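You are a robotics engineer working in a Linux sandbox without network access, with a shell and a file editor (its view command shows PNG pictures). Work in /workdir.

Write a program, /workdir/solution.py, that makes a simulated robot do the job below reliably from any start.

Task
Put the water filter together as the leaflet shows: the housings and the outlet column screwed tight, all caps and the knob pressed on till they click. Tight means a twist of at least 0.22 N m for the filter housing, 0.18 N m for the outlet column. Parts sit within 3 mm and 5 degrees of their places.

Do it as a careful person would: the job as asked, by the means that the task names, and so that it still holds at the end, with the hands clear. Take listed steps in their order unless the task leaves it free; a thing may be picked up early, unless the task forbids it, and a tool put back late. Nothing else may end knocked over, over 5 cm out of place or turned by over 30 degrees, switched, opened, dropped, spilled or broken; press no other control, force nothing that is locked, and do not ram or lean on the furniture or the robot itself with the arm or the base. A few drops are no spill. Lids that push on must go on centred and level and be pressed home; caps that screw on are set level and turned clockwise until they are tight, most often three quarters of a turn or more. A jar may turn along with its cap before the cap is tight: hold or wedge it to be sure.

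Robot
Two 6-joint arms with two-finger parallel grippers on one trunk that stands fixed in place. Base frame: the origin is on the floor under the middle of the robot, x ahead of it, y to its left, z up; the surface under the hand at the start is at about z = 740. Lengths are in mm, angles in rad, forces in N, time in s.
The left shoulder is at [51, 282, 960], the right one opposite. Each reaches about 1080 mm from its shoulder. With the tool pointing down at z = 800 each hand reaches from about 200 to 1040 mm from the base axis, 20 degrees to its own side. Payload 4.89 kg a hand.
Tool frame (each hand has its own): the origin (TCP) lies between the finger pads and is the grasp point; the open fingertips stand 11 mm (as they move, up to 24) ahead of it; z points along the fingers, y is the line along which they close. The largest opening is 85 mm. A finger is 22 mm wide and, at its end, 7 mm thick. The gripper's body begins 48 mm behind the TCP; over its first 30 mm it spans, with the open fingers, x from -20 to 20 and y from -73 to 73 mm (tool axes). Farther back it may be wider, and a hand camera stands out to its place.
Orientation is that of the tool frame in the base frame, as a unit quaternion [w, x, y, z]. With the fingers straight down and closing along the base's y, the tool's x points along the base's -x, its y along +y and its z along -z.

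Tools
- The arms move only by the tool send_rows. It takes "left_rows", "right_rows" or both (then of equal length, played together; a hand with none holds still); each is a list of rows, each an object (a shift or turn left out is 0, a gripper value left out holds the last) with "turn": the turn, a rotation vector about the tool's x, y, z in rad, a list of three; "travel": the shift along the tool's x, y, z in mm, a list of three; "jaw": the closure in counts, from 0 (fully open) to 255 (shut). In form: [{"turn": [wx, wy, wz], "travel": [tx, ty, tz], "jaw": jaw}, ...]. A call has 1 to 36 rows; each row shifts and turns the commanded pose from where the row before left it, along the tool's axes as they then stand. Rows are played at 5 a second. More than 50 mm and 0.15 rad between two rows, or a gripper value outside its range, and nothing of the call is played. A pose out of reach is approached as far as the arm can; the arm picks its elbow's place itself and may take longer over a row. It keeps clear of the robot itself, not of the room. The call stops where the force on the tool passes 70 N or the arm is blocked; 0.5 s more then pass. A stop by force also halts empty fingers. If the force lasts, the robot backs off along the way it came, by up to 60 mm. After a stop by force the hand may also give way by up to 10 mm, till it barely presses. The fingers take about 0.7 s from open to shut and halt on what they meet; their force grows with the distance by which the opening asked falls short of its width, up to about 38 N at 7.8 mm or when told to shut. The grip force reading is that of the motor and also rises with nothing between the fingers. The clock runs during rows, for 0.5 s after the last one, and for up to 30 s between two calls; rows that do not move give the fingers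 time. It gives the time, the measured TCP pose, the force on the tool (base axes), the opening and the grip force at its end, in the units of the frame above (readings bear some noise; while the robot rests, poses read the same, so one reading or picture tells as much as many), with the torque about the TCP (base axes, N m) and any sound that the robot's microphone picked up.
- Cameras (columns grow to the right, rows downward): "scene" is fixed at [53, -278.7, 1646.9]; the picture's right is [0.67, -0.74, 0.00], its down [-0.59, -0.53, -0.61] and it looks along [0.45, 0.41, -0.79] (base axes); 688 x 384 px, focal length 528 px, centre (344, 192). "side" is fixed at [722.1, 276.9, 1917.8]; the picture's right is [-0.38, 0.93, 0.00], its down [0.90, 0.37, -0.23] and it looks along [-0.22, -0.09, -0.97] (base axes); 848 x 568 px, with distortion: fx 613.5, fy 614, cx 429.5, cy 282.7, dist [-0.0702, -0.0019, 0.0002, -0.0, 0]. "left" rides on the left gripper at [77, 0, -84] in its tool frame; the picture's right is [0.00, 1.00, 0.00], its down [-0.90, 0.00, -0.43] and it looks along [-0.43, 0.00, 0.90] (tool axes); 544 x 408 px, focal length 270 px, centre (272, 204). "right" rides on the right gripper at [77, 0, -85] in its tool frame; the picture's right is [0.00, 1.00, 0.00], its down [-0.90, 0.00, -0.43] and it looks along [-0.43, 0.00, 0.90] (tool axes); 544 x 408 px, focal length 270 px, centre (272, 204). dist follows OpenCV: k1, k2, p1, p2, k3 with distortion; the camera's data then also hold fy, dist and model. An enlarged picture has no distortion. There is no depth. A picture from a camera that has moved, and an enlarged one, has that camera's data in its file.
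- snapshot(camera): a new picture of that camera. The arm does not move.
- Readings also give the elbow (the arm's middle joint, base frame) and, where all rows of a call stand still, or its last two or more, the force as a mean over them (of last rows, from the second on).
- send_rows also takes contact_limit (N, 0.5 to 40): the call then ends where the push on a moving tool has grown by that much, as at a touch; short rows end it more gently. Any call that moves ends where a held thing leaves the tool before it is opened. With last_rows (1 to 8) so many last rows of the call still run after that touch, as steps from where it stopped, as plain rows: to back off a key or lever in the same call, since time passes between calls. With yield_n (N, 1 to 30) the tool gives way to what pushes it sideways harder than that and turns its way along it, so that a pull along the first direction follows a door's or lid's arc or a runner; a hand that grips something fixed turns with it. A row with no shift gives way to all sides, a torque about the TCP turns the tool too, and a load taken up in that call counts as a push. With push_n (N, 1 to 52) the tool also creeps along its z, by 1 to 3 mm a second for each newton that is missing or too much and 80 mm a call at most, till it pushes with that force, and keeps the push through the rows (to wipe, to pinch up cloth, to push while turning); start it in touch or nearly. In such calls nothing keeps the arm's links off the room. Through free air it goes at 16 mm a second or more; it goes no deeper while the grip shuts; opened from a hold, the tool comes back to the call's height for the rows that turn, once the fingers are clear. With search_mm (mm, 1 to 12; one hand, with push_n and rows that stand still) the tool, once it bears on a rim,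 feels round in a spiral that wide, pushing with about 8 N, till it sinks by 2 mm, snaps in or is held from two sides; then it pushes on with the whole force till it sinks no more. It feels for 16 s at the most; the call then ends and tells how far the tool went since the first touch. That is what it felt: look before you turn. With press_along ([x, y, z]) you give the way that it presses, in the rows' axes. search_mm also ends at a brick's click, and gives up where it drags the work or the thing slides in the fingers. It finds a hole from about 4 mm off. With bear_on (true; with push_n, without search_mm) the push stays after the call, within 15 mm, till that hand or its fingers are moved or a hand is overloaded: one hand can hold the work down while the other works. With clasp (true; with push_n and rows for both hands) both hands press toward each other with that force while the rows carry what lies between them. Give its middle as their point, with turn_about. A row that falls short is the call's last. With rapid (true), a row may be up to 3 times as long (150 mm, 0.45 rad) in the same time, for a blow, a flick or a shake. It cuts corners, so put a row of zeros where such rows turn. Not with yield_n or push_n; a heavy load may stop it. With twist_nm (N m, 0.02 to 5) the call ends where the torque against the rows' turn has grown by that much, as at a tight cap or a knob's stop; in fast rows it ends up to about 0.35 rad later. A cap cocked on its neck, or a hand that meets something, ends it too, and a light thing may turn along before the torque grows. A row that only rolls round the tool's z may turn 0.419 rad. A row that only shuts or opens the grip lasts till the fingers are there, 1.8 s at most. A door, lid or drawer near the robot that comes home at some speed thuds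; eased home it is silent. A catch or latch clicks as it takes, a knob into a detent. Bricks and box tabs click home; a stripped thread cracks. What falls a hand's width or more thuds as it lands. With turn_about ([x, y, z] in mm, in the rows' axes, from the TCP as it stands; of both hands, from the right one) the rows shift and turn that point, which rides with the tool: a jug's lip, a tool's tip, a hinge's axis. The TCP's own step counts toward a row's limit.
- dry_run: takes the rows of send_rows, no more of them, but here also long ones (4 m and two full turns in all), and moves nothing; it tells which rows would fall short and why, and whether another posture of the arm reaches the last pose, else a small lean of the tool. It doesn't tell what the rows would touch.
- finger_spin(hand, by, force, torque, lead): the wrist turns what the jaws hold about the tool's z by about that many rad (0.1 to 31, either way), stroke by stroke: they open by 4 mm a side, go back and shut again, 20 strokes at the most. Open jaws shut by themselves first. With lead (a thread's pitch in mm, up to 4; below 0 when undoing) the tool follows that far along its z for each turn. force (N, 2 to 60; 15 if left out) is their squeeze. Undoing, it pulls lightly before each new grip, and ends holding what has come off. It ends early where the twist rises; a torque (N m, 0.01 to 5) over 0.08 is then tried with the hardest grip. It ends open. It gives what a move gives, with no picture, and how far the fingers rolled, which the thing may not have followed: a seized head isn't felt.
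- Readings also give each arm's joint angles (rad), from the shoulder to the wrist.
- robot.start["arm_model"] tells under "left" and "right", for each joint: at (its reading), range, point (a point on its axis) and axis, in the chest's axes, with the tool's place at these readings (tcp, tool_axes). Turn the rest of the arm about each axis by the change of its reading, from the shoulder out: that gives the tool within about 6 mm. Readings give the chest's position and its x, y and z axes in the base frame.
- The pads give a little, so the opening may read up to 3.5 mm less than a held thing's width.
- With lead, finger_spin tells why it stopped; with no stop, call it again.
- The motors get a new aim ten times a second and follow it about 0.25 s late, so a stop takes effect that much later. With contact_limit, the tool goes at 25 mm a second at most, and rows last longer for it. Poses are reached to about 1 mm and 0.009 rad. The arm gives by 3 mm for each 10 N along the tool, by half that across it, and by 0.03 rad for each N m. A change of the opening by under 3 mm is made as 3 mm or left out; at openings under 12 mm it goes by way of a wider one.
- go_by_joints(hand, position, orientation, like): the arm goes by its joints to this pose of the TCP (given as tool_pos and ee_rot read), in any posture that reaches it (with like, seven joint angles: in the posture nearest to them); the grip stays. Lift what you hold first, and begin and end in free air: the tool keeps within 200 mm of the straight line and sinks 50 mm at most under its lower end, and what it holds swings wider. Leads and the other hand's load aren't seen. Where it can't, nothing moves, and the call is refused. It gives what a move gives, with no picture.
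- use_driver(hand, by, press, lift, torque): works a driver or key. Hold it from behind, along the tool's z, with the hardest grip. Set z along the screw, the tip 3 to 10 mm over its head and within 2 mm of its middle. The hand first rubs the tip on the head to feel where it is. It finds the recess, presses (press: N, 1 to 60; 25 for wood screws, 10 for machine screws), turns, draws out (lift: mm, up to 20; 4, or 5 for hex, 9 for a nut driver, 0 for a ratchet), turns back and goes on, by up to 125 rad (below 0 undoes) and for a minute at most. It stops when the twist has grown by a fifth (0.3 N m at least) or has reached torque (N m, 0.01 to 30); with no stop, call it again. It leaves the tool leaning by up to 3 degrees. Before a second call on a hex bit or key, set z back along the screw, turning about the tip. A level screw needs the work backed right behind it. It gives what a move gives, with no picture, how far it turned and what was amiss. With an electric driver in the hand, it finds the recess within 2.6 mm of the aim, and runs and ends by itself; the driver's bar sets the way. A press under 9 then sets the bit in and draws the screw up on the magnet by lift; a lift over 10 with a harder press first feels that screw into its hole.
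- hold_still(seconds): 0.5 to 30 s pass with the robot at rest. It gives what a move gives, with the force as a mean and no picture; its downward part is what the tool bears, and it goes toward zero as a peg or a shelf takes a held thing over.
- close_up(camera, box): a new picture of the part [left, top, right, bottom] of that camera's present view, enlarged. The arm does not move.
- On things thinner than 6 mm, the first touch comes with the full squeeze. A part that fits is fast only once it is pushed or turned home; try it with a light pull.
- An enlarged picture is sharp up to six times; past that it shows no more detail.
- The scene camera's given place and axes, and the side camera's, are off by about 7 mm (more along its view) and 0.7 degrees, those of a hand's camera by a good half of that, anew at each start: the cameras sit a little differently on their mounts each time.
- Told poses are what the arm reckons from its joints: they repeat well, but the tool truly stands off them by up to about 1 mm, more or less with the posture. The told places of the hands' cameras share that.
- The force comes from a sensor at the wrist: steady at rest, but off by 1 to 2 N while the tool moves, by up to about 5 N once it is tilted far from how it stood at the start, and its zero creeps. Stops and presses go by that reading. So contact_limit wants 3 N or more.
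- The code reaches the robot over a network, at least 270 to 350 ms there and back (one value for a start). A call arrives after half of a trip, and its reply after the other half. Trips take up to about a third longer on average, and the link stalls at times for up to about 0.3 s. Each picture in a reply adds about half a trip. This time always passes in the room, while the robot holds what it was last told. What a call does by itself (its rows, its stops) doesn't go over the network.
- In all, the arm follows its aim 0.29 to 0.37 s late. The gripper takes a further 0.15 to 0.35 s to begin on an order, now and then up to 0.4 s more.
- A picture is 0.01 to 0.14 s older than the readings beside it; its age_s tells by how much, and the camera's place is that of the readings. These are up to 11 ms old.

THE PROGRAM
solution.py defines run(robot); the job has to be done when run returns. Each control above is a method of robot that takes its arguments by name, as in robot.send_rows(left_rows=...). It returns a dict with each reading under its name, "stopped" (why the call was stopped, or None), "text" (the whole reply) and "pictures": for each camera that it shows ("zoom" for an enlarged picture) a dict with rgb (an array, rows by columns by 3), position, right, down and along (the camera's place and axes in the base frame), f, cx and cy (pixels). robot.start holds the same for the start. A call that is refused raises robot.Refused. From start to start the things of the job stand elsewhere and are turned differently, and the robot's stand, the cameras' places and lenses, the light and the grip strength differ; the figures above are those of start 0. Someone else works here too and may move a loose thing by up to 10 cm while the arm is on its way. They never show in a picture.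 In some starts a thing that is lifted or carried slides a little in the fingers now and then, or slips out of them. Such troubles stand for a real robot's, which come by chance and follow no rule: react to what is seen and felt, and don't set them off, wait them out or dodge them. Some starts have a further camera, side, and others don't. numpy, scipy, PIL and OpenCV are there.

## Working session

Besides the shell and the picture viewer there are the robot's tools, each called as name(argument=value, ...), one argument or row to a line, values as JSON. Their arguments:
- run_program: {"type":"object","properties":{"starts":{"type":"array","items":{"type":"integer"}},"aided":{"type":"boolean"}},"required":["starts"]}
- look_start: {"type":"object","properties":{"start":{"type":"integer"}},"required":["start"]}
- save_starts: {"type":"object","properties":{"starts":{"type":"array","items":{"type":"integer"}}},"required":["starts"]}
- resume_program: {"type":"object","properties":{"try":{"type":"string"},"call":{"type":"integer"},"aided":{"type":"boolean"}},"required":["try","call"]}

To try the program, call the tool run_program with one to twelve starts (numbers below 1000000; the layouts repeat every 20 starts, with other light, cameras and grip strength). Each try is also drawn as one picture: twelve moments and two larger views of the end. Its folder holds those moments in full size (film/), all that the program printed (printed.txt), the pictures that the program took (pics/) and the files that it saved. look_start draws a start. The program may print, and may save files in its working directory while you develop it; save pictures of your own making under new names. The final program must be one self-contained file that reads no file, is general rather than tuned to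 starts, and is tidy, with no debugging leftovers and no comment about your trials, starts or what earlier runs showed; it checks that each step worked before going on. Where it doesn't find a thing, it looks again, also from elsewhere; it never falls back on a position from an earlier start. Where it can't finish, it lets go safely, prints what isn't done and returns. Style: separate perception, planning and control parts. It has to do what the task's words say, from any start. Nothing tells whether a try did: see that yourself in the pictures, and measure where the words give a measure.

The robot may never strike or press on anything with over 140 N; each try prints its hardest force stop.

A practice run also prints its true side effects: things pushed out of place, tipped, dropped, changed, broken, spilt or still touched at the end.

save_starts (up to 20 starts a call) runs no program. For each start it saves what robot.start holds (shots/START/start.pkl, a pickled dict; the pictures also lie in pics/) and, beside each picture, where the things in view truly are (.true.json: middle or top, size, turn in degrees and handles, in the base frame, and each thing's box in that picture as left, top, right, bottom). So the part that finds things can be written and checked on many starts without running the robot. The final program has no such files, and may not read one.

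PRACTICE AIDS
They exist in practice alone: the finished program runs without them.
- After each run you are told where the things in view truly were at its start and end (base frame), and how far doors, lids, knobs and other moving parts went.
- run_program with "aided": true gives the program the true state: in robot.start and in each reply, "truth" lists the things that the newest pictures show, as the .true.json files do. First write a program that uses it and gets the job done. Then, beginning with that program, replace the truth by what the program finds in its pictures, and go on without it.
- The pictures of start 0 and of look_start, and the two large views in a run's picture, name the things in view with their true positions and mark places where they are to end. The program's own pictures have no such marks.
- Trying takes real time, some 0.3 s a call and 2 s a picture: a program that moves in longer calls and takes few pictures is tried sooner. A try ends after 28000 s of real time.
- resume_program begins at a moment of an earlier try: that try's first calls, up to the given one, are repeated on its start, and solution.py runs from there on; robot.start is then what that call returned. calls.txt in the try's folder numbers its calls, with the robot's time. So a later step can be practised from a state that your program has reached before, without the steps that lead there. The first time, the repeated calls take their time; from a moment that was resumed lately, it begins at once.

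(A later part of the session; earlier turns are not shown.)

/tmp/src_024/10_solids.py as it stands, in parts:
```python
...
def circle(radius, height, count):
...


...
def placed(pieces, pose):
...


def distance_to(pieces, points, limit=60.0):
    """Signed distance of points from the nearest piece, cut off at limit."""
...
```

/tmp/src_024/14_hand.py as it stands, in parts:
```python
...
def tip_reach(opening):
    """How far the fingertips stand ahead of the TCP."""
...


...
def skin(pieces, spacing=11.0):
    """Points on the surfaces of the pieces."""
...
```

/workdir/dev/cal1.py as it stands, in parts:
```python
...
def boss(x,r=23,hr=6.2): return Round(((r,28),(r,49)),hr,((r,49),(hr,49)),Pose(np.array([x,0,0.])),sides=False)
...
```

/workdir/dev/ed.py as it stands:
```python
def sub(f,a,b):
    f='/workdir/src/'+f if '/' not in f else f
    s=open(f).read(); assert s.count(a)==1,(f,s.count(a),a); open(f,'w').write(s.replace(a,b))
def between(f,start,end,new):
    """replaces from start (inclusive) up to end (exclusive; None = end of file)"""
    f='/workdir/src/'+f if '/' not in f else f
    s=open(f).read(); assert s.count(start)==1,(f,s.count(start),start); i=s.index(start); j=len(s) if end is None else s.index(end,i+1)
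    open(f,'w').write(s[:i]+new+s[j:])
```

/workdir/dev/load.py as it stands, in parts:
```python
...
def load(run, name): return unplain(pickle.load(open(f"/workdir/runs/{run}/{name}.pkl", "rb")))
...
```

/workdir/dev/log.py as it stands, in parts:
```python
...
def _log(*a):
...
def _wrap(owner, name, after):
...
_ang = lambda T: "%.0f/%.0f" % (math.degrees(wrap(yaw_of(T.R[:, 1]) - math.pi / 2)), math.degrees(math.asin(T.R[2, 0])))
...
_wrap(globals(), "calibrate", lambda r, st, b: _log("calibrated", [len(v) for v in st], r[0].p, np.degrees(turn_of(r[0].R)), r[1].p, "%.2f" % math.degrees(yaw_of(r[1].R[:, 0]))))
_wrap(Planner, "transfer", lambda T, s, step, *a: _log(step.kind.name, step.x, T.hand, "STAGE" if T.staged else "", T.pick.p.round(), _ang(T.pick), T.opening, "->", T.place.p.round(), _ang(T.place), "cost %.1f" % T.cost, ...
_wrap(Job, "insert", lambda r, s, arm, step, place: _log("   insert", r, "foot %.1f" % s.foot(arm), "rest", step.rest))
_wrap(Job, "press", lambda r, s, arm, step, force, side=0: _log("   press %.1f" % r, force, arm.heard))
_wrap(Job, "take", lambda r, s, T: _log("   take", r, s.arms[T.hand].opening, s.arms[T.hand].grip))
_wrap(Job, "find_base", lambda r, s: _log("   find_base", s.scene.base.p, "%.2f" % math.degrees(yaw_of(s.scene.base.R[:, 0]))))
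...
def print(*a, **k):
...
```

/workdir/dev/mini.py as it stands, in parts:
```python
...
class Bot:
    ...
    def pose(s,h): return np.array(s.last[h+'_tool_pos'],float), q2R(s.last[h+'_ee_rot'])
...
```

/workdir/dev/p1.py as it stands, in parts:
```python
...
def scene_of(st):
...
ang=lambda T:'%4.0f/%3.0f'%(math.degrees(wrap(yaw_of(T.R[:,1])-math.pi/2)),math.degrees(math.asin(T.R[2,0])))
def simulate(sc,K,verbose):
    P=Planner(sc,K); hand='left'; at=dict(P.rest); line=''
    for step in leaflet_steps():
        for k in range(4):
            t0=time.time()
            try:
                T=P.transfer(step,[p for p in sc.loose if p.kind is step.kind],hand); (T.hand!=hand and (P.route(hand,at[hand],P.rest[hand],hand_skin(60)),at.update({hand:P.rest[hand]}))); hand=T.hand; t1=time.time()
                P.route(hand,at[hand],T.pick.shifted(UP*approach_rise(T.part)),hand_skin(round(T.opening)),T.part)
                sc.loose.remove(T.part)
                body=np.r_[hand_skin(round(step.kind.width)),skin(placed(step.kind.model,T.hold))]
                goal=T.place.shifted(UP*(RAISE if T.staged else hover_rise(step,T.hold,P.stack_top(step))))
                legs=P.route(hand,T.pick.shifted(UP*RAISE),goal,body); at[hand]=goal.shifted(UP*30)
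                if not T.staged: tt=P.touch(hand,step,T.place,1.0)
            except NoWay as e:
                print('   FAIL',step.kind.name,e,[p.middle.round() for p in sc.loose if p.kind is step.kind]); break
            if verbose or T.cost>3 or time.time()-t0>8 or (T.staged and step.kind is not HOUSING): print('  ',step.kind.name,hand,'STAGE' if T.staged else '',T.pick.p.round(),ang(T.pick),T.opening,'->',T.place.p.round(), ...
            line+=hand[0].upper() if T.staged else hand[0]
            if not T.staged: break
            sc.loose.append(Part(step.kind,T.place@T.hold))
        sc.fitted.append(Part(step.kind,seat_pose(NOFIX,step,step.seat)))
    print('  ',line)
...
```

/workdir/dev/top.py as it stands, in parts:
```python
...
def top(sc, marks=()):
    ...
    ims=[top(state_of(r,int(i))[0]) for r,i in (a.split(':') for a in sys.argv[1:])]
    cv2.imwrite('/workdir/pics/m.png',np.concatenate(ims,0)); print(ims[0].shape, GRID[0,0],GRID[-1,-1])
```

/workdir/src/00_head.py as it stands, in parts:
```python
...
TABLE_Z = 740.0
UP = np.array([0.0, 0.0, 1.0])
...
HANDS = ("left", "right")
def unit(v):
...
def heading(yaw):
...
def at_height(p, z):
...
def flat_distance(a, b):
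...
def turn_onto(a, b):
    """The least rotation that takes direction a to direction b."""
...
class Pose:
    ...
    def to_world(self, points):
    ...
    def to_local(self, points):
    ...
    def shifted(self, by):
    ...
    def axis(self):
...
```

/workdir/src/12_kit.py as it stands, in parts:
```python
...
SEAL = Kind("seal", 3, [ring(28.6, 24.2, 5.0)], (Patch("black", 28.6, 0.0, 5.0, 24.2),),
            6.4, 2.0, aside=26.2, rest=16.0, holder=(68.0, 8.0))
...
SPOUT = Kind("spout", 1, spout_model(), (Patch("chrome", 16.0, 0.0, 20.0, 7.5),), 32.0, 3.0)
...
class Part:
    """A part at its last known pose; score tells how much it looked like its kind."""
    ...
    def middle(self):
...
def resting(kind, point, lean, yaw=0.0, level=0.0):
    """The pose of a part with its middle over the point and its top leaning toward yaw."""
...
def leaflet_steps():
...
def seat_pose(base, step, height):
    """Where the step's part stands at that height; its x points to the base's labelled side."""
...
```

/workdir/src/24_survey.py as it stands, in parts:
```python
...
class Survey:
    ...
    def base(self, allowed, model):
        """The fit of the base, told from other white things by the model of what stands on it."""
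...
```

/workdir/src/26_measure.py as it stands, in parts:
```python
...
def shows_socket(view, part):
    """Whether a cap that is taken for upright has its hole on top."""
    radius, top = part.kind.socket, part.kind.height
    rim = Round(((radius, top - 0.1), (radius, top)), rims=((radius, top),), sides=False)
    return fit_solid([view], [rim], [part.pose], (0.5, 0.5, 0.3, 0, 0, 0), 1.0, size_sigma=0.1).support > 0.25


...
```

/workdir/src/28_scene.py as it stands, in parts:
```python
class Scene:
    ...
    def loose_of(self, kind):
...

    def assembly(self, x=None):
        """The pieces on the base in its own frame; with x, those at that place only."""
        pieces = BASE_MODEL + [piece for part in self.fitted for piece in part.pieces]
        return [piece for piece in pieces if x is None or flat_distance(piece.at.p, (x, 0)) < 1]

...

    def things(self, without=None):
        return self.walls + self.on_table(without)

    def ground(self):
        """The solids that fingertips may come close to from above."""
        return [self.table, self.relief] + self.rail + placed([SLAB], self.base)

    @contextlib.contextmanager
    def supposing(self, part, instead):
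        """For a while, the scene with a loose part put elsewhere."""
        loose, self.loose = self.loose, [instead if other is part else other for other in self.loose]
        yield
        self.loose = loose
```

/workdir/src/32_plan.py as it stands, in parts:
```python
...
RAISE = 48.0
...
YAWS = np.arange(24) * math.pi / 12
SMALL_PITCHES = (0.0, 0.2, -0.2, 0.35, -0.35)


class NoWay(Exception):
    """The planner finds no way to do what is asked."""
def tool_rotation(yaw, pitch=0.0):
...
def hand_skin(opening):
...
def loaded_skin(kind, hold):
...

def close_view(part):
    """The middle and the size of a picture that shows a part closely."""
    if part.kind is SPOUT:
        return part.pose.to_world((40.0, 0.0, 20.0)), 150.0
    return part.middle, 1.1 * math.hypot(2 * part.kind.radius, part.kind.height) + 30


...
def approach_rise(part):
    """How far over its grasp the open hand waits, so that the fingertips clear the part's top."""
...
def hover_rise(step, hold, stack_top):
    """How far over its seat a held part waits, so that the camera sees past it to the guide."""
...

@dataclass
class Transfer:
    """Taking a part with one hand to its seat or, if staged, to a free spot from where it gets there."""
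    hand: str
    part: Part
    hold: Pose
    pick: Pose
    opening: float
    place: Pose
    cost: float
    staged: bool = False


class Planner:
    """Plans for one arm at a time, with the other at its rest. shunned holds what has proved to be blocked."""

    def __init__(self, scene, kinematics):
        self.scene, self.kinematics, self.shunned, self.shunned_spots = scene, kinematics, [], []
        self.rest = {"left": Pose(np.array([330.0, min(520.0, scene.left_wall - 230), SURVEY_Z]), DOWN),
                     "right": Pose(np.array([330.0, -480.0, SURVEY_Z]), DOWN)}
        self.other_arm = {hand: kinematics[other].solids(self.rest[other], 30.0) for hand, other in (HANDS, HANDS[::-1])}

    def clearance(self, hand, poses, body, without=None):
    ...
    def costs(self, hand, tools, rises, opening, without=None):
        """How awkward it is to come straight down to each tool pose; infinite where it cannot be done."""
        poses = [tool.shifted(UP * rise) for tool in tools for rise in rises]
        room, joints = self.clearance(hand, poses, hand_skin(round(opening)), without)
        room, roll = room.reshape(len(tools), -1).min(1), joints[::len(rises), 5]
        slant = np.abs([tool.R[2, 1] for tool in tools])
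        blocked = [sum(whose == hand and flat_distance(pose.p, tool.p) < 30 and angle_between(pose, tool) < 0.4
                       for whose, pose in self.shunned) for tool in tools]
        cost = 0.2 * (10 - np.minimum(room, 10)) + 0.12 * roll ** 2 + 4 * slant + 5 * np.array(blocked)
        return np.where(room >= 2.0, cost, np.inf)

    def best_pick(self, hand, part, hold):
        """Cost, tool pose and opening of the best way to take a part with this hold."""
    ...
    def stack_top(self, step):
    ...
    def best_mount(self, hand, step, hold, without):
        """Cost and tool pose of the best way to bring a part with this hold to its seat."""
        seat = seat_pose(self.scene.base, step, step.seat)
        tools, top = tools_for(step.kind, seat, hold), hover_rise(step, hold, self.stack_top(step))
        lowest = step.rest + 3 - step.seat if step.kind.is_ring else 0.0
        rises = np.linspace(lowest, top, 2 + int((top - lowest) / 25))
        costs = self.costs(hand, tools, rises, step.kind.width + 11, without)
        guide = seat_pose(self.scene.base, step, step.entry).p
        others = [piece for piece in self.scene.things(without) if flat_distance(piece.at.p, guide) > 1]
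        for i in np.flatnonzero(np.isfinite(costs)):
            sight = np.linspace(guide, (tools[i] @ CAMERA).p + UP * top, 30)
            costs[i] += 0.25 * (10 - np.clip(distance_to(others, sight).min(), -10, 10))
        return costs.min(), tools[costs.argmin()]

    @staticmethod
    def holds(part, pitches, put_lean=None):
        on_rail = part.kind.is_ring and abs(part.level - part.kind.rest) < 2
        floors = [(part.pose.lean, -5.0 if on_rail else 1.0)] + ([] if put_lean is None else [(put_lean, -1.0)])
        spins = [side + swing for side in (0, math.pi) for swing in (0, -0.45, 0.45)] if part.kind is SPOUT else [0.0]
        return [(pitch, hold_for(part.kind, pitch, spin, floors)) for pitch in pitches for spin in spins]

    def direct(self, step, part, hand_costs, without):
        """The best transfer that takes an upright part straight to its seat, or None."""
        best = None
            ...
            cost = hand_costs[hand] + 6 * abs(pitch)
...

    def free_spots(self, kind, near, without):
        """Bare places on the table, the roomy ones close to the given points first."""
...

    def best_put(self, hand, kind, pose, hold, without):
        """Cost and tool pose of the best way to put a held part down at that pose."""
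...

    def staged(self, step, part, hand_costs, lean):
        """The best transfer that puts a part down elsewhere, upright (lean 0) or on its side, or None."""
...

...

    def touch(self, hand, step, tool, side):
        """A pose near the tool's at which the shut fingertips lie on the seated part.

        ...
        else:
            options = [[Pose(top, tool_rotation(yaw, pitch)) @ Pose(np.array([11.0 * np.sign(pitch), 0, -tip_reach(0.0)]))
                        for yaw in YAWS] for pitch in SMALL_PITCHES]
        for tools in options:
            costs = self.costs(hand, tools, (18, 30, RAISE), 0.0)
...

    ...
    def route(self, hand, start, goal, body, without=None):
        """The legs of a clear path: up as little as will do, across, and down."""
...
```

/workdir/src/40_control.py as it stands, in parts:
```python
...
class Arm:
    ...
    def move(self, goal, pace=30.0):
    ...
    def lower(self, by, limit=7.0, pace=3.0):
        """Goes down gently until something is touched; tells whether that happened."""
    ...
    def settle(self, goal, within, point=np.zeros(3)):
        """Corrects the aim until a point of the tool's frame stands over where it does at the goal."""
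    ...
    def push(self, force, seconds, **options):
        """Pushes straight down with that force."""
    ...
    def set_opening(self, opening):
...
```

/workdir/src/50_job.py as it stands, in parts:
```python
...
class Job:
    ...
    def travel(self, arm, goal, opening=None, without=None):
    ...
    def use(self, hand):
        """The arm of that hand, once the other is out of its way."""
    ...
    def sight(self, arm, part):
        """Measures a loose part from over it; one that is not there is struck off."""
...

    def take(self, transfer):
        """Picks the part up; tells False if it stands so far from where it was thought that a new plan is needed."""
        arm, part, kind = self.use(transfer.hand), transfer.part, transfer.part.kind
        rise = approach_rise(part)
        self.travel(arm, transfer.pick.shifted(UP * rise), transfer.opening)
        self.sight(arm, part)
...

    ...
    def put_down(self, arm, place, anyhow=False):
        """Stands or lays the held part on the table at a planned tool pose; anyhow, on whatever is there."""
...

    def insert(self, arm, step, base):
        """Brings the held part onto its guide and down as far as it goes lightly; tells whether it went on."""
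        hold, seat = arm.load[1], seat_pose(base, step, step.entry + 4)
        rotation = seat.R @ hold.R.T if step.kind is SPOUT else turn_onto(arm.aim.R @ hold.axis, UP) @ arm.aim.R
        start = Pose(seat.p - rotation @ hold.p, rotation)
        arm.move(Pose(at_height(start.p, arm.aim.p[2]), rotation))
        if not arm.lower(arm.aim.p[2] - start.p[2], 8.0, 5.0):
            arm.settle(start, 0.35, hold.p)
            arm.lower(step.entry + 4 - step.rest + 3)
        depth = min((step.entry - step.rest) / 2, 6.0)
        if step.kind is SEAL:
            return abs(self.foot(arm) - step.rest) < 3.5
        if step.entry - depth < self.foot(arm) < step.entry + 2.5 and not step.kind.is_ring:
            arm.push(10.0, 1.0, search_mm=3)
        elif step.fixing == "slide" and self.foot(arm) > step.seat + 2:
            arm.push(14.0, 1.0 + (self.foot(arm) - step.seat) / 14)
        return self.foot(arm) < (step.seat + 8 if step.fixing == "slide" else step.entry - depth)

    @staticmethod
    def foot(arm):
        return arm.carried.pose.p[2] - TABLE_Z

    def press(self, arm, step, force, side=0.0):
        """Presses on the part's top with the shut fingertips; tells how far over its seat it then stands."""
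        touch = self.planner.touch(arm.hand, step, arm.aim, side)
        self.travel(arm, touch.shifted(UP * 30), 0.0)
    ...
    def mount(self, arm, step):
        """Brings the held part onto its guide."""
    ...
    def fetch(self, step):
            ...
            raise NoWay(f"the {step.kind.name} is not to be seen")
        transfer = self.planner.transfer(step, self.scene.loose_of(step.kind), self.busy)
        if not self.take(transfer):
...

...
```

```bash
cd /workdir && rm -rf /tmp/src_025 && cp -r src /tmp/src_025 && cat > /tmp/e.py <<'EOF'
exec(open('/workdir/dev/ed.py').read())
P='32_plan.py'
sub(P,'''SMALL_PITCHES = (0.0, 0.2, -0.2, 0.35, -0.35)
''','''SMALL_PITCHES = (0.0, 0.2, -0.2, 0.35, -0.35)
STEEP_PITCHES = (0.5, -0.5, 0.65, -0.65, 0.8, -0.8, 0.95, -0.95)
FOLDED_ELBOW = 2.66
''')
sub(P,'''def close_view(part):''','''def fingertip_height(tool, kind):
    """How far over the table the lowest point of the fingers is, while they hold such a part."""
    return tool.to_world(hand_skin(round(kind.width)))[:, 2].min() - TABLE_Z


def close_view(part):''')
sub(P,'''        room, roll = room.reshape(len(tools), -1).min(1), joints[::len(rises), 5]
''','''        room, roll = room.reshape(len(tools), -1).min(1), joints[::len(rises), 5]
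        fold = np.maximum(joints[::len(rises), 2] - FOLDED_ELBOW, 0)
''')
sub(P,'0.12 * roll ** 2 + 4 * slant + 5 * np.array(blocked)','0.12 * roll ** 2 + 12 * fold + 4 * slant + 5 * np.array(blocked)')
sub(P,'''        lowest = step.rest + 3 - step.seat if step.kind.is_ring else 0.0
''','''        if not tools:
            return np.inf, None
        lowest = step.entry + 4 - fingertip_height(tools[0], step.kind) if step.kind.is_ring else 0.0
''')
sub(P,'''        floors = [(part.pose.lean, -5.0 if on_rail else 1.0)] + ([] if put_lean is None else [(put_lean, -1.0)])
        spins = [side + swing for side in (0, math.pi) for swing in (0, -0.45, 0.45)] if part.kind is SPOUT else [0.0]
''','''        floors = [(part.pose.lean, -5.0 if on_rail else 1.0)] + ([] if put_lean is None else [(put_lean, -1.0)])
        spins = [side + swing for side in (0, math.pi) for swing in (0, -0.5, 0.5)] if part.kind is SPOUT else [0.0]
''')
between(P,'    def direct(self','    def free_spots','''    def direct(self, step, part, hand_costs):
        """The best transfer that takes an upright part straight to its seat, or None."""
        best = None
        pitches = (0.0,) if step.fixing == "screw" else SMALL_PITCHES
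        for hand, (pitch, hold) in itertools.product(HANDS, self.holds(part, pitches) if part.pose.lean < 0.17 else ()):
            cost = hand_costs[hand] + (15 if part.kind.is_ring else 6) * abs(pitch)
            if best is None or cost + 0.5 < best.cost:
                pick_cost, pick, opening = self.best_pick(hand, part, hold)
                mount_cost, place = self.best_mount(hand, step, hold, part) if pick else (np.inf, None)
                if cost + pick_cost + mount_cost < (best.cost if best else np.inf):
                    best = Transfer(hand, part, hold, pick, opening, cost + pick_cost + mount_cost, place)
        return best

    def picks(self, part, hand_costs, lean):
        """The ways to take a part so that it can be put down upright (lean 0) or on its side, the best first."""
        halfway, picks = (part.pose.lean + lean) / 2, []
        tiers = (SMALL_PITCHES, STEEP_PITCHES) if abs(part.pose.lean - lean) < 0.4 else ((0.0, 0.17, -0.17),)
        for offsets in tiers:
            for hand, offset, sign in itertools.product(HANDS, offsets, (1, -1) if halfway > 0.2 else (1,)):
                for _, hold in self.holds(part, (sign * (halfway + offset),), lean):
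                    cost, pick, opening = self.best_pick(hand, part, hold)
                    if pick:
                        picks.append(Transfer(hand, part, hold, pick, opening, cost + hand_costs[hand] + 3 * abs(offset)))
            if any(pick.cost < 2.0 for pick in picks):
                break
        return sorted(picks, key=lambda pick: pick.cost)

''')
between(P,'    def staged(self','    def touch(','''    def staged(self, step, part, hand_costs, lean, spots):
        """The best transfer that puts a part on one of the spots, so that it gets on from there; or None."""
        kind, best = part.kind, None
        picks = self.picks(part, hand_costs, lean)[:6]
        yaws = (0.0, math.pi, math.pi / 2, -math.pi / 2) if lean or kind is SPOUT else (0.0,)
        for rank, (spot, yaw) in enumerate(itertools.product(spots[:8] + spots[8:120:4], yaws)):
            if not picks or best and best.cost < picks[0].cost + 1.0 + 0.25 * rank / len(yaws):
                break
            there = Part(kind, resting(kind, spot, lean, yaw))
            if distance_to(self.scene.things(part) + self.scene.ground()[1:], skin(there.pieces)).min() < 20:
                continue
            for pick in picks:
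                put_cost, place = self.best_put(pick.hand, kind, there.pose, pick.hold, part)
                if put_cost < 3.0:
                    with self.scene.supposing([part], [there]), contextlib.suppress(NoWay):
                        onward = self.picks(there, hand_costs, 0.0) if lean else [self.direct(step, there, hand_costs)]
                        cost = pick.cost + put_cost + (onward[0].cost / 2 if any(onward) else np.inf)
                        if cost < (best.cost if best else np.inf):
                            ends = (pose.shifted(UP * RAISE) for pose in (pick.pick, place))
                            self.route(pick.hand, *ends, loaded_skin(kind, pick.hold), there)
                            best = replace(pick, cost=cost, place=place, staged=True)
                    break
        return best

    def restaged(self, step, part, hand_costs, shun=()):
        """A transfer that stands a part up, or else lays it down, on a free spot away from the given points; or None."""
        spots = self.free_spots(part.kind, (part.middle, seat_pose(self.scene.base, step, 0.0).p), part)
        spots = [spot for spot in spots if all(flat_distance(spot, point) > 170 for point in shun)]
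        for lean in [0.0] * (part.pose.lean < 2.2) + [math.pi / 2] * (part.pose.lean > 0.4):
            fresh = [spot for spot in spots if abs(part.pose.lean - lean) > 0.4 or flat_distance(spot, part.middle) > 60]
            if option := self.staged(step, part, hand_costs, lean, fresh):
                return option
        return None

    def onward(self, step, hand_costs):
        """A transfer that brings a part for this step to its seat, or nearer to it; or None."""
        goal = seat_pose(self.scene.base, step, 0.0).p
        parts = sorted(self.scene.loose_of(step.kind), key=lambda part: flat_distance(part.middle, goal))
        options = [option for part in parts if (option := self.direct(step, part, hand_costs))]
        if options:
            return min(options, key=lambda option: option.cost)
        return next((option for part in parts if (option := self.restaged(step, part, hand_costs))), None)

    def transfer(self, step, busy_hand):
        """The next transfer for this step; where other parts stand in the way, one of them is put aside first."""
        hand_costs = {hand: 0.0 if hand == busy_hand else 0.4 for hand in HANDS}
        if option := self.onward(step, hand_costs):
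            return option
        points = [seat_pose(self.scene.base, step, 0.0).p] + [part.middle for part in self.scene.loose_of(step.kind)]

        def gap(part):
            return min(flat_distance(part.middle, point) for point in points) - part.middle[2] + TABLE_Z

        near = sorted((part for part in self.scene.loose if part.kind is not step.kind and gap(part) < 110), key=gap)
        for count in range(1, len(near) + 1):
            with self.scene.supposing(near[:count], []):
                helps = self.onward(step, hand_costs)
            for part in near[:count][::-1] if helps else ():
                its_step = [other for other in leaflet_steps() if other.kind is part.kind][-1]
                if option := self.restaged(its_step, part, hand_costs, points):
                    return option
        raise NoWay(f"no grasp reaches the {step.kind.name}")

    def setting_down(self, hand, kind, hold, near):
        """A tool pose that stands a held part, or else lays it, on a free spot."""
        spots = self.free_spots(kind, (near,), None)[:60]
        for lean in (0.0, math.pi / 2):
            options = [self.best_put(hand, kind, resting(kind, spot, lean), hold, None) for spot in spots]
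            costs = [cost + 0.04 * rank for rank, (cost, _) in enumerate(options)]
            if np.isfinite(costs).any():
                return options[np.argmin(costs)][1]
        raise NoWay(f"no free spot for the {kind.name}")

''')
sub(P,'''    opening: float
    place: Pose
    cost: float
''','''    opening: float
    cost: float
    place: Pose = None
''')
between('28_scene.py','    @contextlib.contextmanager',None,'''    @contextlib.contextmanager
    def supposing(self, gone, instead):
        """For a while, the scene without some of its loose parts and with others instead."""
        loose, self.loose = self.loose, [part for part in self.loose if part not in gone] + instead
        try:
            yield
        finally:
            self.loose = loose
''')
J='50_job.py'
sub(J,'self.planner.transfer(step, self.scene.loose_of(step.kind), self.busy)','self.planner.transfer(step, self.busy)')
between(J,'    def insert(self','    @staticmethod\n    def foot','''    def insert(self, arm, step, base):
        """Brings the held part onto its guide and down as far as it goes lightly; tells whether it went on.

        A seal is held by its wall, so it goes no farther than to where the inner finger is just over the boss.
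        """
        kind, hold = arm.load
        seat = seat_pose(base, step, step.entry + 4)
        rotation = seat.R @ hold.R.T if kind is SPOUT else turn_onto(arm.aim.R @ hold.axis, UP) @ arm.aim.R
        start, way = Pose(seat.p - rotation @ hold.p, rotation), step.entry + 4 - step.rest + 3
        if kind is SEAL:
            start, way = start.shifted(UP * (step.entry + 6 - fingertip_height(start, kind))), 5.2
        arm.move(Pose(at_height(start.p, arm.aim.p[2]), rotation))
        if not arm.lower(arm.aim.p[2] - start.p[2], 8.0, 5.0):
            arm.settle(start, 0.35, hold.p)
            arm.lower(way + arm.pose.p[2] - start.p[2], pace=2.0 if kind is SEAL else 3.0)
        if kind is SEAL:
            return fingertip_height(arm.pose, kind) < step.entry + 3.5
        depth = min((step.entry - step.rest) / 2, 6.0)
        if step.entry - depth < self.foot(arm) < step.entry + 2.5 and not kind.is_ring:
            arm.push(10.0, 1.0, search_mm=3)
        elif step.fixing == "slide" and self.foot(arm) > step.seat + 2:
            arm.push(14.0, 1.0 + (self.foot(arm) - step.seat) / 14)
        return self.foot(arm) < (step.seat + 8 if step.fixing == "slide" else step.entry - depth)

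''')
sub('/workdir/dev/p1.py','P.transfer(step,[p for p in sc.loose if p.kind is step.kind],hand)','P.transfer(step,hand)')
sub('/workdir/dev/p1.py','body=np.r_[hand_skin(round(step.kind.width)),skin(placed(step.kind.model,T.hold))]','body=loaded_skin(T.part.kind,T.hold)')
sub('/workdir/dev/p1.py','sc.loose.append(Part(step.kind,T.place@T.hold))','sc.loose.append(Part(T.part.kind,T.place@T.hold))')
sub('/workdir/dev/p1.py',"print('  ',step.kind.name,hand,","print('  ',T.part.kind.name,hand,")
sub('/workdir/dev/p1.py',"for k in range(4):","for k in range(6):")
sub('/workdir/dev/p1.py',"T.cost>3 or","T.cost>4 or")
sub('/workdir/dev/log.py','_log(step.kind.name, step.x, T.hand','_log(T.part.kind.name, step.x, T.hand')
EOF
python3 /tmp/e.py && (python3 dev/p1.py 11 12 18 13 14 > /tmp/a.txt 2>&1 & python3 dev/p1.py 17 7 19 16 15 > /tmp/b.txt 2>&1; wait; cat /tmp/a.txt /tmp/b.txt)
```

```text
start 11
   outlet column left STAGE [ 651. -163.  857.]  -60/  0 46.5 -> [540. 185. 857.]  -15/  0 cost 0.0 z 980 t 8.3 0.6 
   housing left STAGE [261. 531. 774.]   42/ 20 77.0 -> [296. 365. 774.]   90/ 19 cost 2.5 z 822 t 4.7 3.9 
   LrrrllllllllrrLlLLlLLlllll
   t=55
start 12
   spout right STAGE [ 442. -181.  765.]   36/ 46 52.0 -> [ 412. -124.  765.]   29/ 46 cost 3.2 z 813 t 2.9 0.4 
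   lllllllllllllLlLlLlllRll
   t=23
start 18
   resin cartridge left STAGE [648. 593. 799.]   60/-37 60.0 -> [605. 359. 798.]   15/-37 cost 2.0 z 847 t 2.9 1.6 
   spout right STAGE [ 651. -202.  763.]  -30/ 54 52.0 -> [ 560. -227.  763.]  151/ 54 cost 5.0 z 911 t 2.5 0.5 
   lllllllllLllllLLlLLlLLllrRrr
   t=34
start 13
   lllllllllllllLlLLlLlllll
   t=17
start 14
   llllllllllllrLlLlLLlllll
   t=24
start 17
   lllllllllllllLLlLLlLlllll
   t=18
start 7
   seal left  [310. 393. 781.]  -30/ 11 20.4 -> [469. 190. 798.]  -15/ 11 cost 5.3 z 845 t 1.1 0.1 
   lllllllllllllLlLLlLLlllrr
   t=27
start 19
   lllllllllllllLlLlLlllll
   t=26
start 16
   lllllllllllllLlLlLlllll
   t=18
start 15
   lllllllllllllLlLlLLlllll
   t=19
```

```bash
cd /workdir && cat > dev/p2.py <<'EOF'
import sys
exec(open('/workdir/dev/p1.py').read().split("if __name__")[0])
def case(seed):
    rng=np.random.default_rng(seed); st=int(rng.integers(20)); i=int(rng.integers(20)); sc,K=scene_of(st); steps=leaflet_steps()
    for s in steps[:i]:
        c=sc.loose_of(s.kind)
        if c: sc.loose.remove(c[0])
        sc.fitted.append(Part(s.kind,seat_pose(NOFIX,s,s.seat)))
    step=steps[i]; kind=step.kind
    if not sc.loose_of(kind): return None
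    part=sc.loose_of(kind)[0]; sc.loose=[p for p in sc.loose if p.kind is not kind]; fallen=rng.random()<0.6
    for _ in range(200):
        if fallen:
            goal=seat_pose(sc.base,step,0).p; at=part.middle+rng.random()**2*(goal-part.middle)+np.r_[rng.normal(0,40,2),0]
            lean=0.0 if kind.is_ring or kind is SPOUT else rng.choice([0,math.pi/2,math.pi/2]+[math.pi]*bool(kind.socket))
        else:
            at=part.middle+heading(rng.uniform(0,7))*rng.uniform(30,100); lean=part.pose.lean if part.pose.lean>1 else 0.0
        new=Part(kind,resting(kind,at,lean,rng.uniform(0,2*math.pi))); pts=skin(new.pieces)
        loc=sc.table.at.to_local(pts)
        if distance_to(sc.things()+sc.ground()[1:],pts+UP*3).min()>(3 if fallen else 12) and (np.abs(loc[:,:2])<sc.table.half[:2]).all(): break
    else: return None
    sc.loose.append(new); return st,i,sc,K,step,fallen,new
def run_case(seed,verbose=False):
    c=case(seed)
    if not c: return
    st,i,sc,K,step,fallen,new=c; P=Planner(sc,K); hand='left'; at=dict(P.rest); line=''; t0=time.time()
    try:
        for k in range(7):
            T=P.transfer(step,hand)
            if verbose: print('  ',T.part.kind.name,T.hand,T.pick.p.round(),ang(T.pick),'->',T.place.p.round(),ang(T.place),'%.1f'%T.cost)
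            if T.hand!=hand: P.route(hand,at[hand],P.rest[hand],hand_skin(60)); at[hand]=P.rest[hand]
            hand=T.hand; P.route(hand,at[hand],T.pick.shifted(UP*approach_rise(T.part)),hand_skin(round(T.opening)))
            sc.loose.remove(T.part)
            goal=T.place.shifted(UP*(RAISE if T.staged else hover_rise(step,T.hold,P.stack_top(step))))
            P.route(hand,T.pick.shifted(UP*RAISE),goal,loaded_skin(T.part.kind,T.hold)); at[hand]=goal.shifted(UP*20)
            line+=hand[0].upper() if T.staged else hand[0]
            if not T.staged: break
            sc.loose.append(Part(T.part.kind,T.place@T.hold))
        else: line+=' FAIL loop'
    except NoWay as e: line+=' FAIL %s'%e
    print(seed,'st',st,'step',i,step.kind.name,'fallen' if fallen else 'moved',new.middle.round(),'%.1f'%new.pose.lean,line,'t%.0f'%(time.time()-t0),flush=True)
if __name__=='__main__':
    if len(sys.argv)==2: run_case(int(sys.argv[1]),True)
    else:
        for seed in range(int(sys.argv[1]),int(sys.argv[2])): run_case(seed)
EOF
export OMP_NUM_THREADS=1 OPENBLAS_NUM_THREADS=1; (timeout 560 python3 dev/p2.py 0 400 > /tmp/a.txt 2>&1 & timeout 560 python3 dev/p2.py 1000 1400 > /tmp/b.txt 2>&1; wait); cat /tmp/a.txt /tmp/b.txt | wc -l; grep -h "FAIL\|Error" /tmp/a.txt /tmp/b.txt
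```

```text
464
2 st 16 step 5 riser pipe fallen [549. 201. 746.] 1.6  FAIL no grasp reaches the riser pipe t3
39 st 19 step 10 retainer cap fallen [ 397. -165.  748.] 3.1 L FAIL no clear path t5
85 st 14 step 0 inlet cap fallen [501.  55. 749.] 3.1  FAIL no grasp reaches the inlet cap t39
101 st 6 step 18 spout fallen [497. -68. 750.] 0.0  FAIL no grasp reaches the spout t3
165 st 11 step 9 resin cartridge fallen [570. 353. 760.] 1.6  FAIL no grasp reaches the resin cartridge t7
202 st 3 step 6 riser pipe fallen [640. -31. 746.] 1.6  FAIL no grasp reaches the riser pipe t5
209 st 14 step 5 riser pipe fallen [502.   6. 746.] 1.6  FAIL no grasp reaches the riser pipe t3
1028 st 11 step 16 outlet washer fallen [371. 183. 742.] 0.0  FAIL no grasp reaches the outlet washer t11
1037 st 7 step 6 riser pipe fallen [559.  18. 746.] 1.6  FAIL no grasp reaches the riser pipe t7
1056 st 13 step 18 spout fallen [ 356. -219.  750.] 0.0  FAIL no grasp reaches the spout t2
1058 st 19 step 0 inlet cap fallen [ 541. -120.  749.] 0.0  FAIL no clear path t1
1087 st 9 step 9 resin cartridge fallen [676. 428. 760.] 1.6  FAIL no grasp reaches the resin cartridge t5
1097 st 1 step 9 resin cartridge fallen [508. 695. 760.] 1.6  FAIL no grasp reaches the resin cartridge t2
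1136 st 9 step 19 knob fallen [515. 113. 755.] 1.6  FAIL no clear path t8
1197 st 0 step 11 retainer cap fallen [670. 112. 754.] 1.6  FAIL no grasp reaches the retainer cap t7
1202 st 13 step 0 inlet cap fallen [346.  29. 750.] 1.6  FAIL no grasp reaches the inlet cap t22
```

```bash
cd /workdir && cat > dev/p3.py <<'EOF'
import sys
exec(open('/workdir/dev/p2.py').read().split("if __name__=='__main__':\n    if len")[0])
exec(open('/workdir/dev/top.py').read().split("if __name__")[0].split("\n",1)[1])
ims=[]
for seed in map(int,sys.argv[1:]):
    st,i,sc,K,step,fallen,new=case(seed); im=top(sc)
    def px(p): return (int((p[1]+620)/2.5*2),int((p[0]-120)/2.5*2))
    b=sc.base.to_world([(-180,-50,0),(180,-50,0),(180,50,0),(-180,50,0)]); cv2.polylines(im,[np.array([px(p) for p in b])],True,(0,0,0),1)
    cv2.arrowedLine(im,px(new.pose.p),px(new.pose.to_world(UP*new.kind.height) if new.kind is not SPOUT else new.pose.to_world((88,0,0))),(0,140,0),2); cv2.circle(im,px(new.middle),5,(0,140,0),2)
    u,v=px(new.middle); im=np.pad(im,((160,160),(160,160),(0,0)))[v:v+320,u:u+320].copy(); cv2.putText(im,'%d %s'%(seed,step.kind.name),(3,14),0,.5,(0,0,0),2); ims.append(im)
while len(ims)%5: ims.append(ims[0]*0)
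cv2.imwrite('/workdir/pics/m.png',np.concatenate([np.concatenate(ims[k:k+5],1) for k in range(0,len(ims),5)],0))
EOF
python3 dev/p3.py 2 39 85 101 165 202 209 1028 1037 1056 1058 1087 1097 1136 1197
```

```text
(no output)
```

View /workdir/pics/m.png

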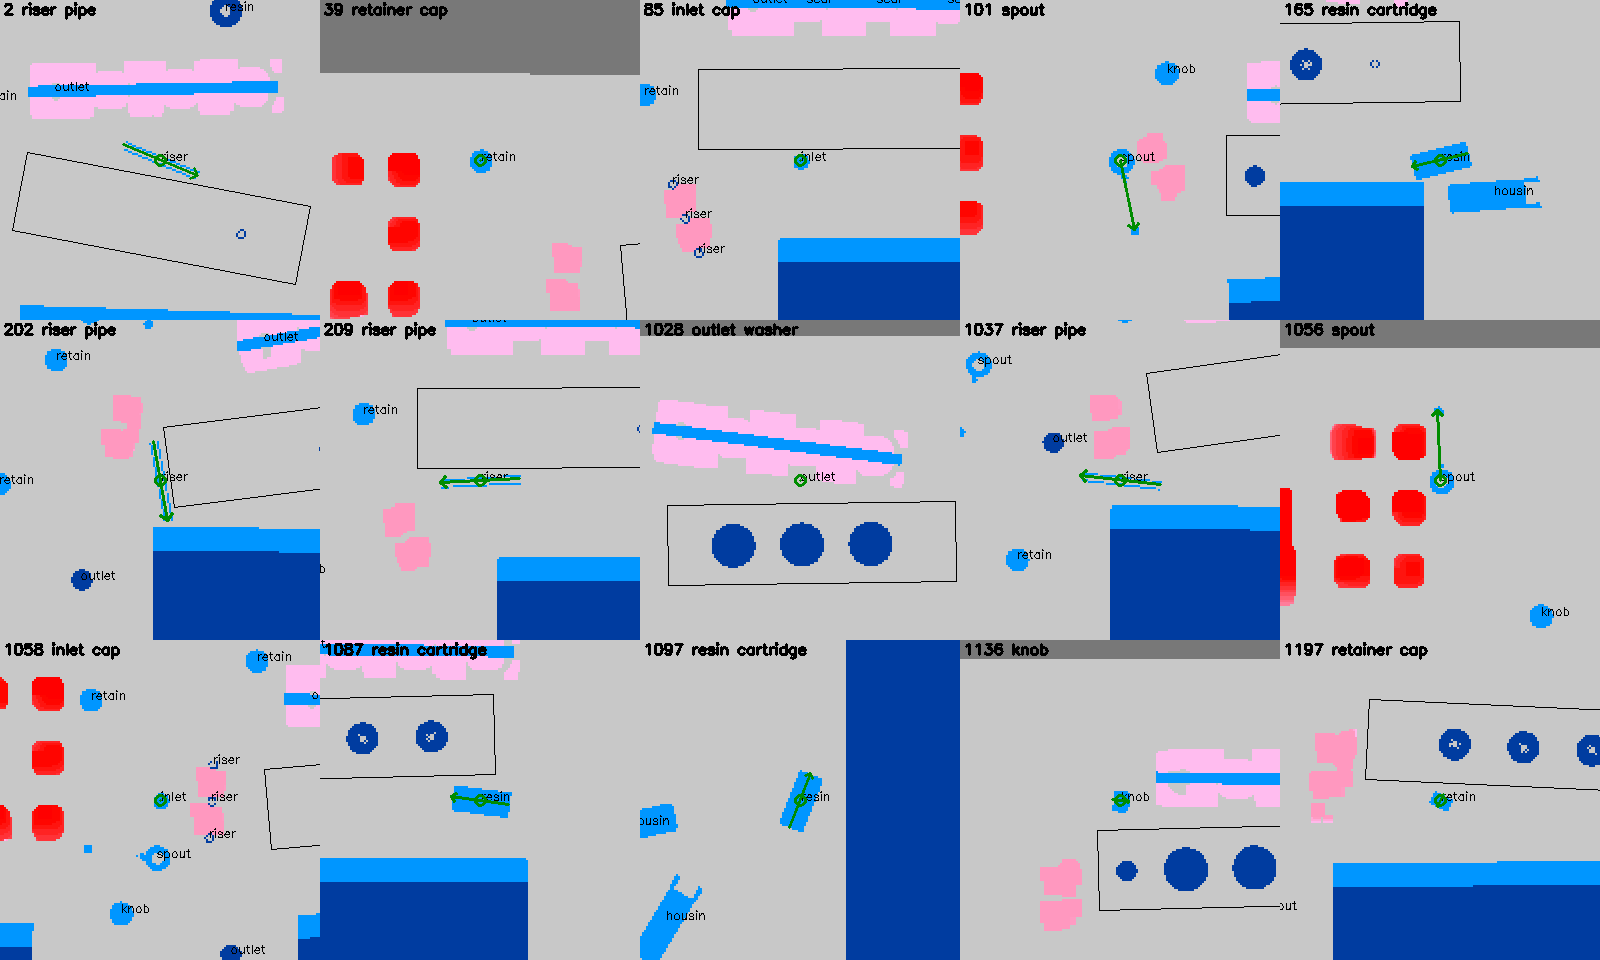

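```bash
cd /workdir && cat > /tmp/e.py <<'EOF'
exec(open('/workdir/dev/ed.py').read())
P='32_plan.py'
sub(P,'''class Planner:
''','''@dataclass
class Nudge:
    """Drawing a part out of a tight place with the shut fingertips on its top."""
    hand: str
    part: Part
    start: Pose
    shift: np.ndarray


class Planner:
''')
sub(P,'''def close_view(part):''','''def fingertips_at(point, pitch):
    """The tool poses, leaning by pitch, at which the lowest edge of the shut fingertips is at the point."""
    edge = Pose(np.array([11.0 * np.sign(pitch), 0, -tip_reach(0.0)]))
    return [Pose(point, tool_rotation(yaw, pitch)) @ edge for yaw in YAWS]


def close_view(part):''')
sub(P,'''            options = [[Pose(top, tool_rotation(yaw, pitch)) @ Pose(np.array([11.0 * np.sign(pitch), 0, -tip_reach(0.0)]))
                        for yaw in YAWS] for pitch in SMALL_PITCHES]
''','''            options = [fingertips_at(top, pitch) for pitch in SMALL_PITCHES]
''')
sub(P,'''    def transfer(self, step, busy_hand):
        """The next transfer for this step; where other parts stand in the way, one of them is put aside first."""
        hand_costs = {hand: 0.0 if hand == busy_hand else 0.4 for hand in HANDS}
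        if option := self.onward(step, hand_costs):
            return option
        points''','''    def clearing(self, step, hand_costs):
        """A transfer that puts aside a part that stands in this step's way, or None."""
        points''')
sub(P,'''                    return option
        raise NoWay(f"no grasp reaches the {step.kind.name}")
''','''                    return option
        return None

    def nudge(self, part):
        """A way to draw a low or lying part to where there is more room round it, or None."""
        kind, lying = part.kind, abs(part.pose.axis[2]) < 0.7
        solids, body = self.scene.things(part) + self.scene.ground()[1:], skin(part.pieces) + UP * 2
        shifts = [45.0 * heading(yaw) for yaw in YAWS if not lying or abs(heading(yaw) @ part.pose.axis) < 0.3]
        shifts = [shift for shift in shifts if self.scene.is_on_table(part.middle + 2 * shift) and
                  distance_to(solids, body + shift / 3).min() > distance_to(solids, body).min() - 2]
        top = at_height(part.middle, 2 * part.middle[2] - TABLE_Z - part.level)
        for shift in sorted(shifts, key=lambda shift: -distance_to(solids, body + shift).mean())[:3]:
            for pitch, hand in itertools.product(SMALL_PITCHES + STEEP_PITCHES[:4], HANDS):
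                tools = fingertips_at(top + unit(shift) * kind.aside, pitch)
                costs = self.costs(hand, tools, (3, 20, RAISE), 0.0, part) + np.abs([tool.R[:, 1] @ unit(shift) for tool in tools])
                costs += self.costs(hand, [tool.shifted(shift) for tool in tools], (3, RAISE), 0.0, part)
                if np.isfinite(costs.min()) and (lying or kind.height < 30):
                    return Nudge(hand, part, tools[costs.argmin()], shift)
        return None

    def next_move(self, step, busy_hand):
        """The transfer or nudge that takes this step on."""
        hand_costs = {hand: 0.0 if hand == busy_hand else 0.4 for hand in HANDS}
        move = self.onward(step, hand_costs) or self.clearing(step, hand_costs)
        move = move or next(filter(None, map(self.nudge, self.scene.loose_of(step.kind))), None)
        if move is None:
            raise NoWay(f"no grasp reaches the {step.kind.name}")
        return move
''')
sub('28_scene.py','''    def assembly(self, x=None):''','''    def is_on_table(self, point):
        return (np.abs(self.table.at.to_local(point))[:2] < self.table.half[:2]).all()

    def assembly(self, x=None):''')
J='50_job.py'
sub(J,'''        transfer = self.planner.transfer(step, self.busy)
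        if not self.take(transfer):
            return False
        if transfer.staged:
            self.put_down(self.arms[transfer.hand], transfer.place)
        else:
            self.mount(self.arms[transfer.hand], step)
        return not transfer.staged
''','''        move = self.planner.next_move(step, self.busy)
        arm = self.use(move.hand)
        if isinstance(move, Nudge):
            self.draw_out(arm, move)
        elif self.take(arm, move):
            if not move.staged:
                self.mount(arm, step)
                return True
            self.put_down(arm, move.place)
        return False
''')
sub(J,'''    def take(self, transfer):''','''    def draw_out(self, arm, nudge):
        """Rolls or slides a part out of a tight place; it has to be looked for afterwards."""
        part, thought = nudge.part, nudge.part.middle
        self.travel(arm, nudge.start.shifted(UP * RAISE), 50.0)
        self.sight(arm, part)
        arm.set_opening(0.0)
        arm.move(arm.aim.shifted(part.middle - thought))
        if arm.lower(RAISE + 4, 4.0):
            arm.move(arm.pose.shifted(-UP * 2.0))
            arm.move(arm.aim.shifted(nudge.shift), 4.0)
        arm.rise(RAISE)
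        self.scene.loose.remove(part)
        self.last_seen[part.kind] = part.middle + nudge.shift

    def take(self, arm, transfer):''')
sub(J,'''        arm, part, kind = self.use(transfer.hand), transfer.part, transfer.part.kind
        rise = approach_rise(part)
''','''        part, kind, rise = transfer.part, transfer.part.kind, approach_rise(transfer.part)
''')
sub('26_measure.py','1.0, size_sigma=0.1).support > 0.25','1.0, size_sigma=0.02).support > 0.3')
L='/workdir/dev/log.py'
sub(L,'_wrap(Planner, "transfer", lambda T, s, step, *a: _log(','_wrap(Planner, "next_move", lambda T, s, step, *a: _log("NUDGE", T.part.kind.name, T.hand, T.start.p.round(), _ang(T.start), T.shift) if isinstance(T, Nudge) else _log(')
sub(L,'lambda r, s, T: _log("   take"','lambda r, s, arm, T: _log("   take"')
sub('/workdir/dev/p1.py','P.transfer(step,hand)','P.next_move(step,hand)')
sub('/workdir/dev/p2.py','T=P.transfer(step,hand)\n','''T=P.next_move(step,hand)
            if isinstance(T,Nudge): T.part.pose=T.part.pose.shifted(T.shift*0.55); line+='N'; continue
''')
sub('/workdir/dev/p2.py',"    else:\n        for seed in range","    elif len(sys.argv)>3:\n        for seed in map(int,sys.argv[1:]): run_case(seed)\n    else:\n        for seed in range")
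EOF
python3 /tmp/e.py; export OMP_NUM_THREADS=1 OPENBLAS_NUM_THREADS=1; (python3 dev/p2.py 2 85 101 165 202 209 1028 > /tmp/a.txt 2>&1 & python3 dev/p2.py 1037 1056 1087 1097 1197 1202 > /tmp/b.txt 2>&1; wait); cat /tmp/a.txt /tmp/b.txt; cat truth.py; ls shots/12/pics/*.true.json | head -3; python3 -c "
import json; d=json.load(open('shots/12/pics/000_left.true.json')); print(json.dumps(d)[:900])"
```

```text
2 st 16 step 5 riser pipe fallen [527. 213. 746.] 1.6 NLLl t5
85 st 14 step 0 inlet cap fallen [523.  43. 749.] 3.1 NLLl t42
101 st 6 step 18 spout fallen [504. -92. 750.] 0.0 Nr t3
165 st 11 step 9 resin cartridge fallen [549. 340. 760.] 1.6 NLLl t11
202 st 3 step 6 riser pipe fallen [640. -31. 746.] 1.6  FAIL no grasp reaches the riser pipe t4
209 st 14 step 5 riser pipe fallen [526.  13. 746.] 1.6 NLLl t7
1028 st 11 step 16 outlet washer fallen [371. 183. 742.] 0.0  FAIL no grasp reaches the outlet washer t18
1037 st 7 step 6 riser pipe fallen [559.  18. 746.] 1.6  FAIL no grasp reaches the riser pipe t6
1056 st 13 step 18 spout fallen [ 356. -194.  750.] 0.0 NLl t7
1087 st 9 step 9 resin cartridge fallen [700. 421. 760.] 1.6 NLl t7
1097 st 1 step 9 resin cartridge fallen [496. 674. 760.] 1.6 NLLl t11
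1197 st 0 step 11 retainer cap fallen [687. 129. 754.] 1.6 NLRr t19
1202 st 13 step 0 inlet cap fallen [353.   5. 750.] 1.6 NLLl t29
import json,glob,sys
def things(s):
    T={}
    for f in glob.glob(f'shots/{s}/pics/*.true.json'):
        for t in json.load(open(f))['things']:
            T[(t['name'],tuple(t.get('centre',t.get('top',[]))))]=t
    return [T[k] for k in sorted(T)]
if __name__=='__main__':
    for s in sys.argv[1:]:
        print('start',s)
        for t in things(s):
            print('  ',t['name'],t.get('centre'),t['size'],t['yaw'],t['tilt'],t['foot_top_z'],{k:v for k,v in t.items() if k not in('name','centre','size','yaw','tilt','foot_top_z','box')} or '')
shots/12/pics/000_left.true.json
shots/12/pics/000_right.true.json
shots/12/pics/000_scene.true.json
{"time_s": 0.0, "things": [{"name": "filter base", "centre": [595.0, 281.0, 764.0], "size": [360.0, 100.0, 49.0], "yaw": -96.0, "tilt": 0, "foot_top_z": [740.0, 789.0], "box": [95, 87, 352, 182]}, {"name": "housing seal", "centre": [403.0, 338.0, 758.0], "size": [57.0, 57.0, 5.0], "yaw": -90.0, "tilt": 0, "foot_top_z": [756.0, 761.0], "box": [251, 0, 275, 5]}, {"name": "riser pipe", "centre": [467.0, -96.0, 798.0], "size": [12.0, 12.0, 100.0], "yaw": -53.0, "tilt": 0, "foot_top_z": [748.0, 848.0]}, {"name": "sediment cartridge", "centre": [327.0, 389.0, 776.0], "size": [40.0, 40.0, 72.0], "yaw": -77.0, "tilt": 0, "foot_top_z": [740.0, 812.0]}, {"name": "housing seal", "centre": [403.0, 250.0, 758.0], "size": [57.0, 57.0, 5.0], "yaw": -90.0, "tilt": 0, "foot_top_z": [756.0, 761.0], "box": [180, 0, 204, 5]}, {"name": "riser pipe", "centre": [503.0, -69.0, 798.0], "size": [12.0, 12.0, 100.0
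```

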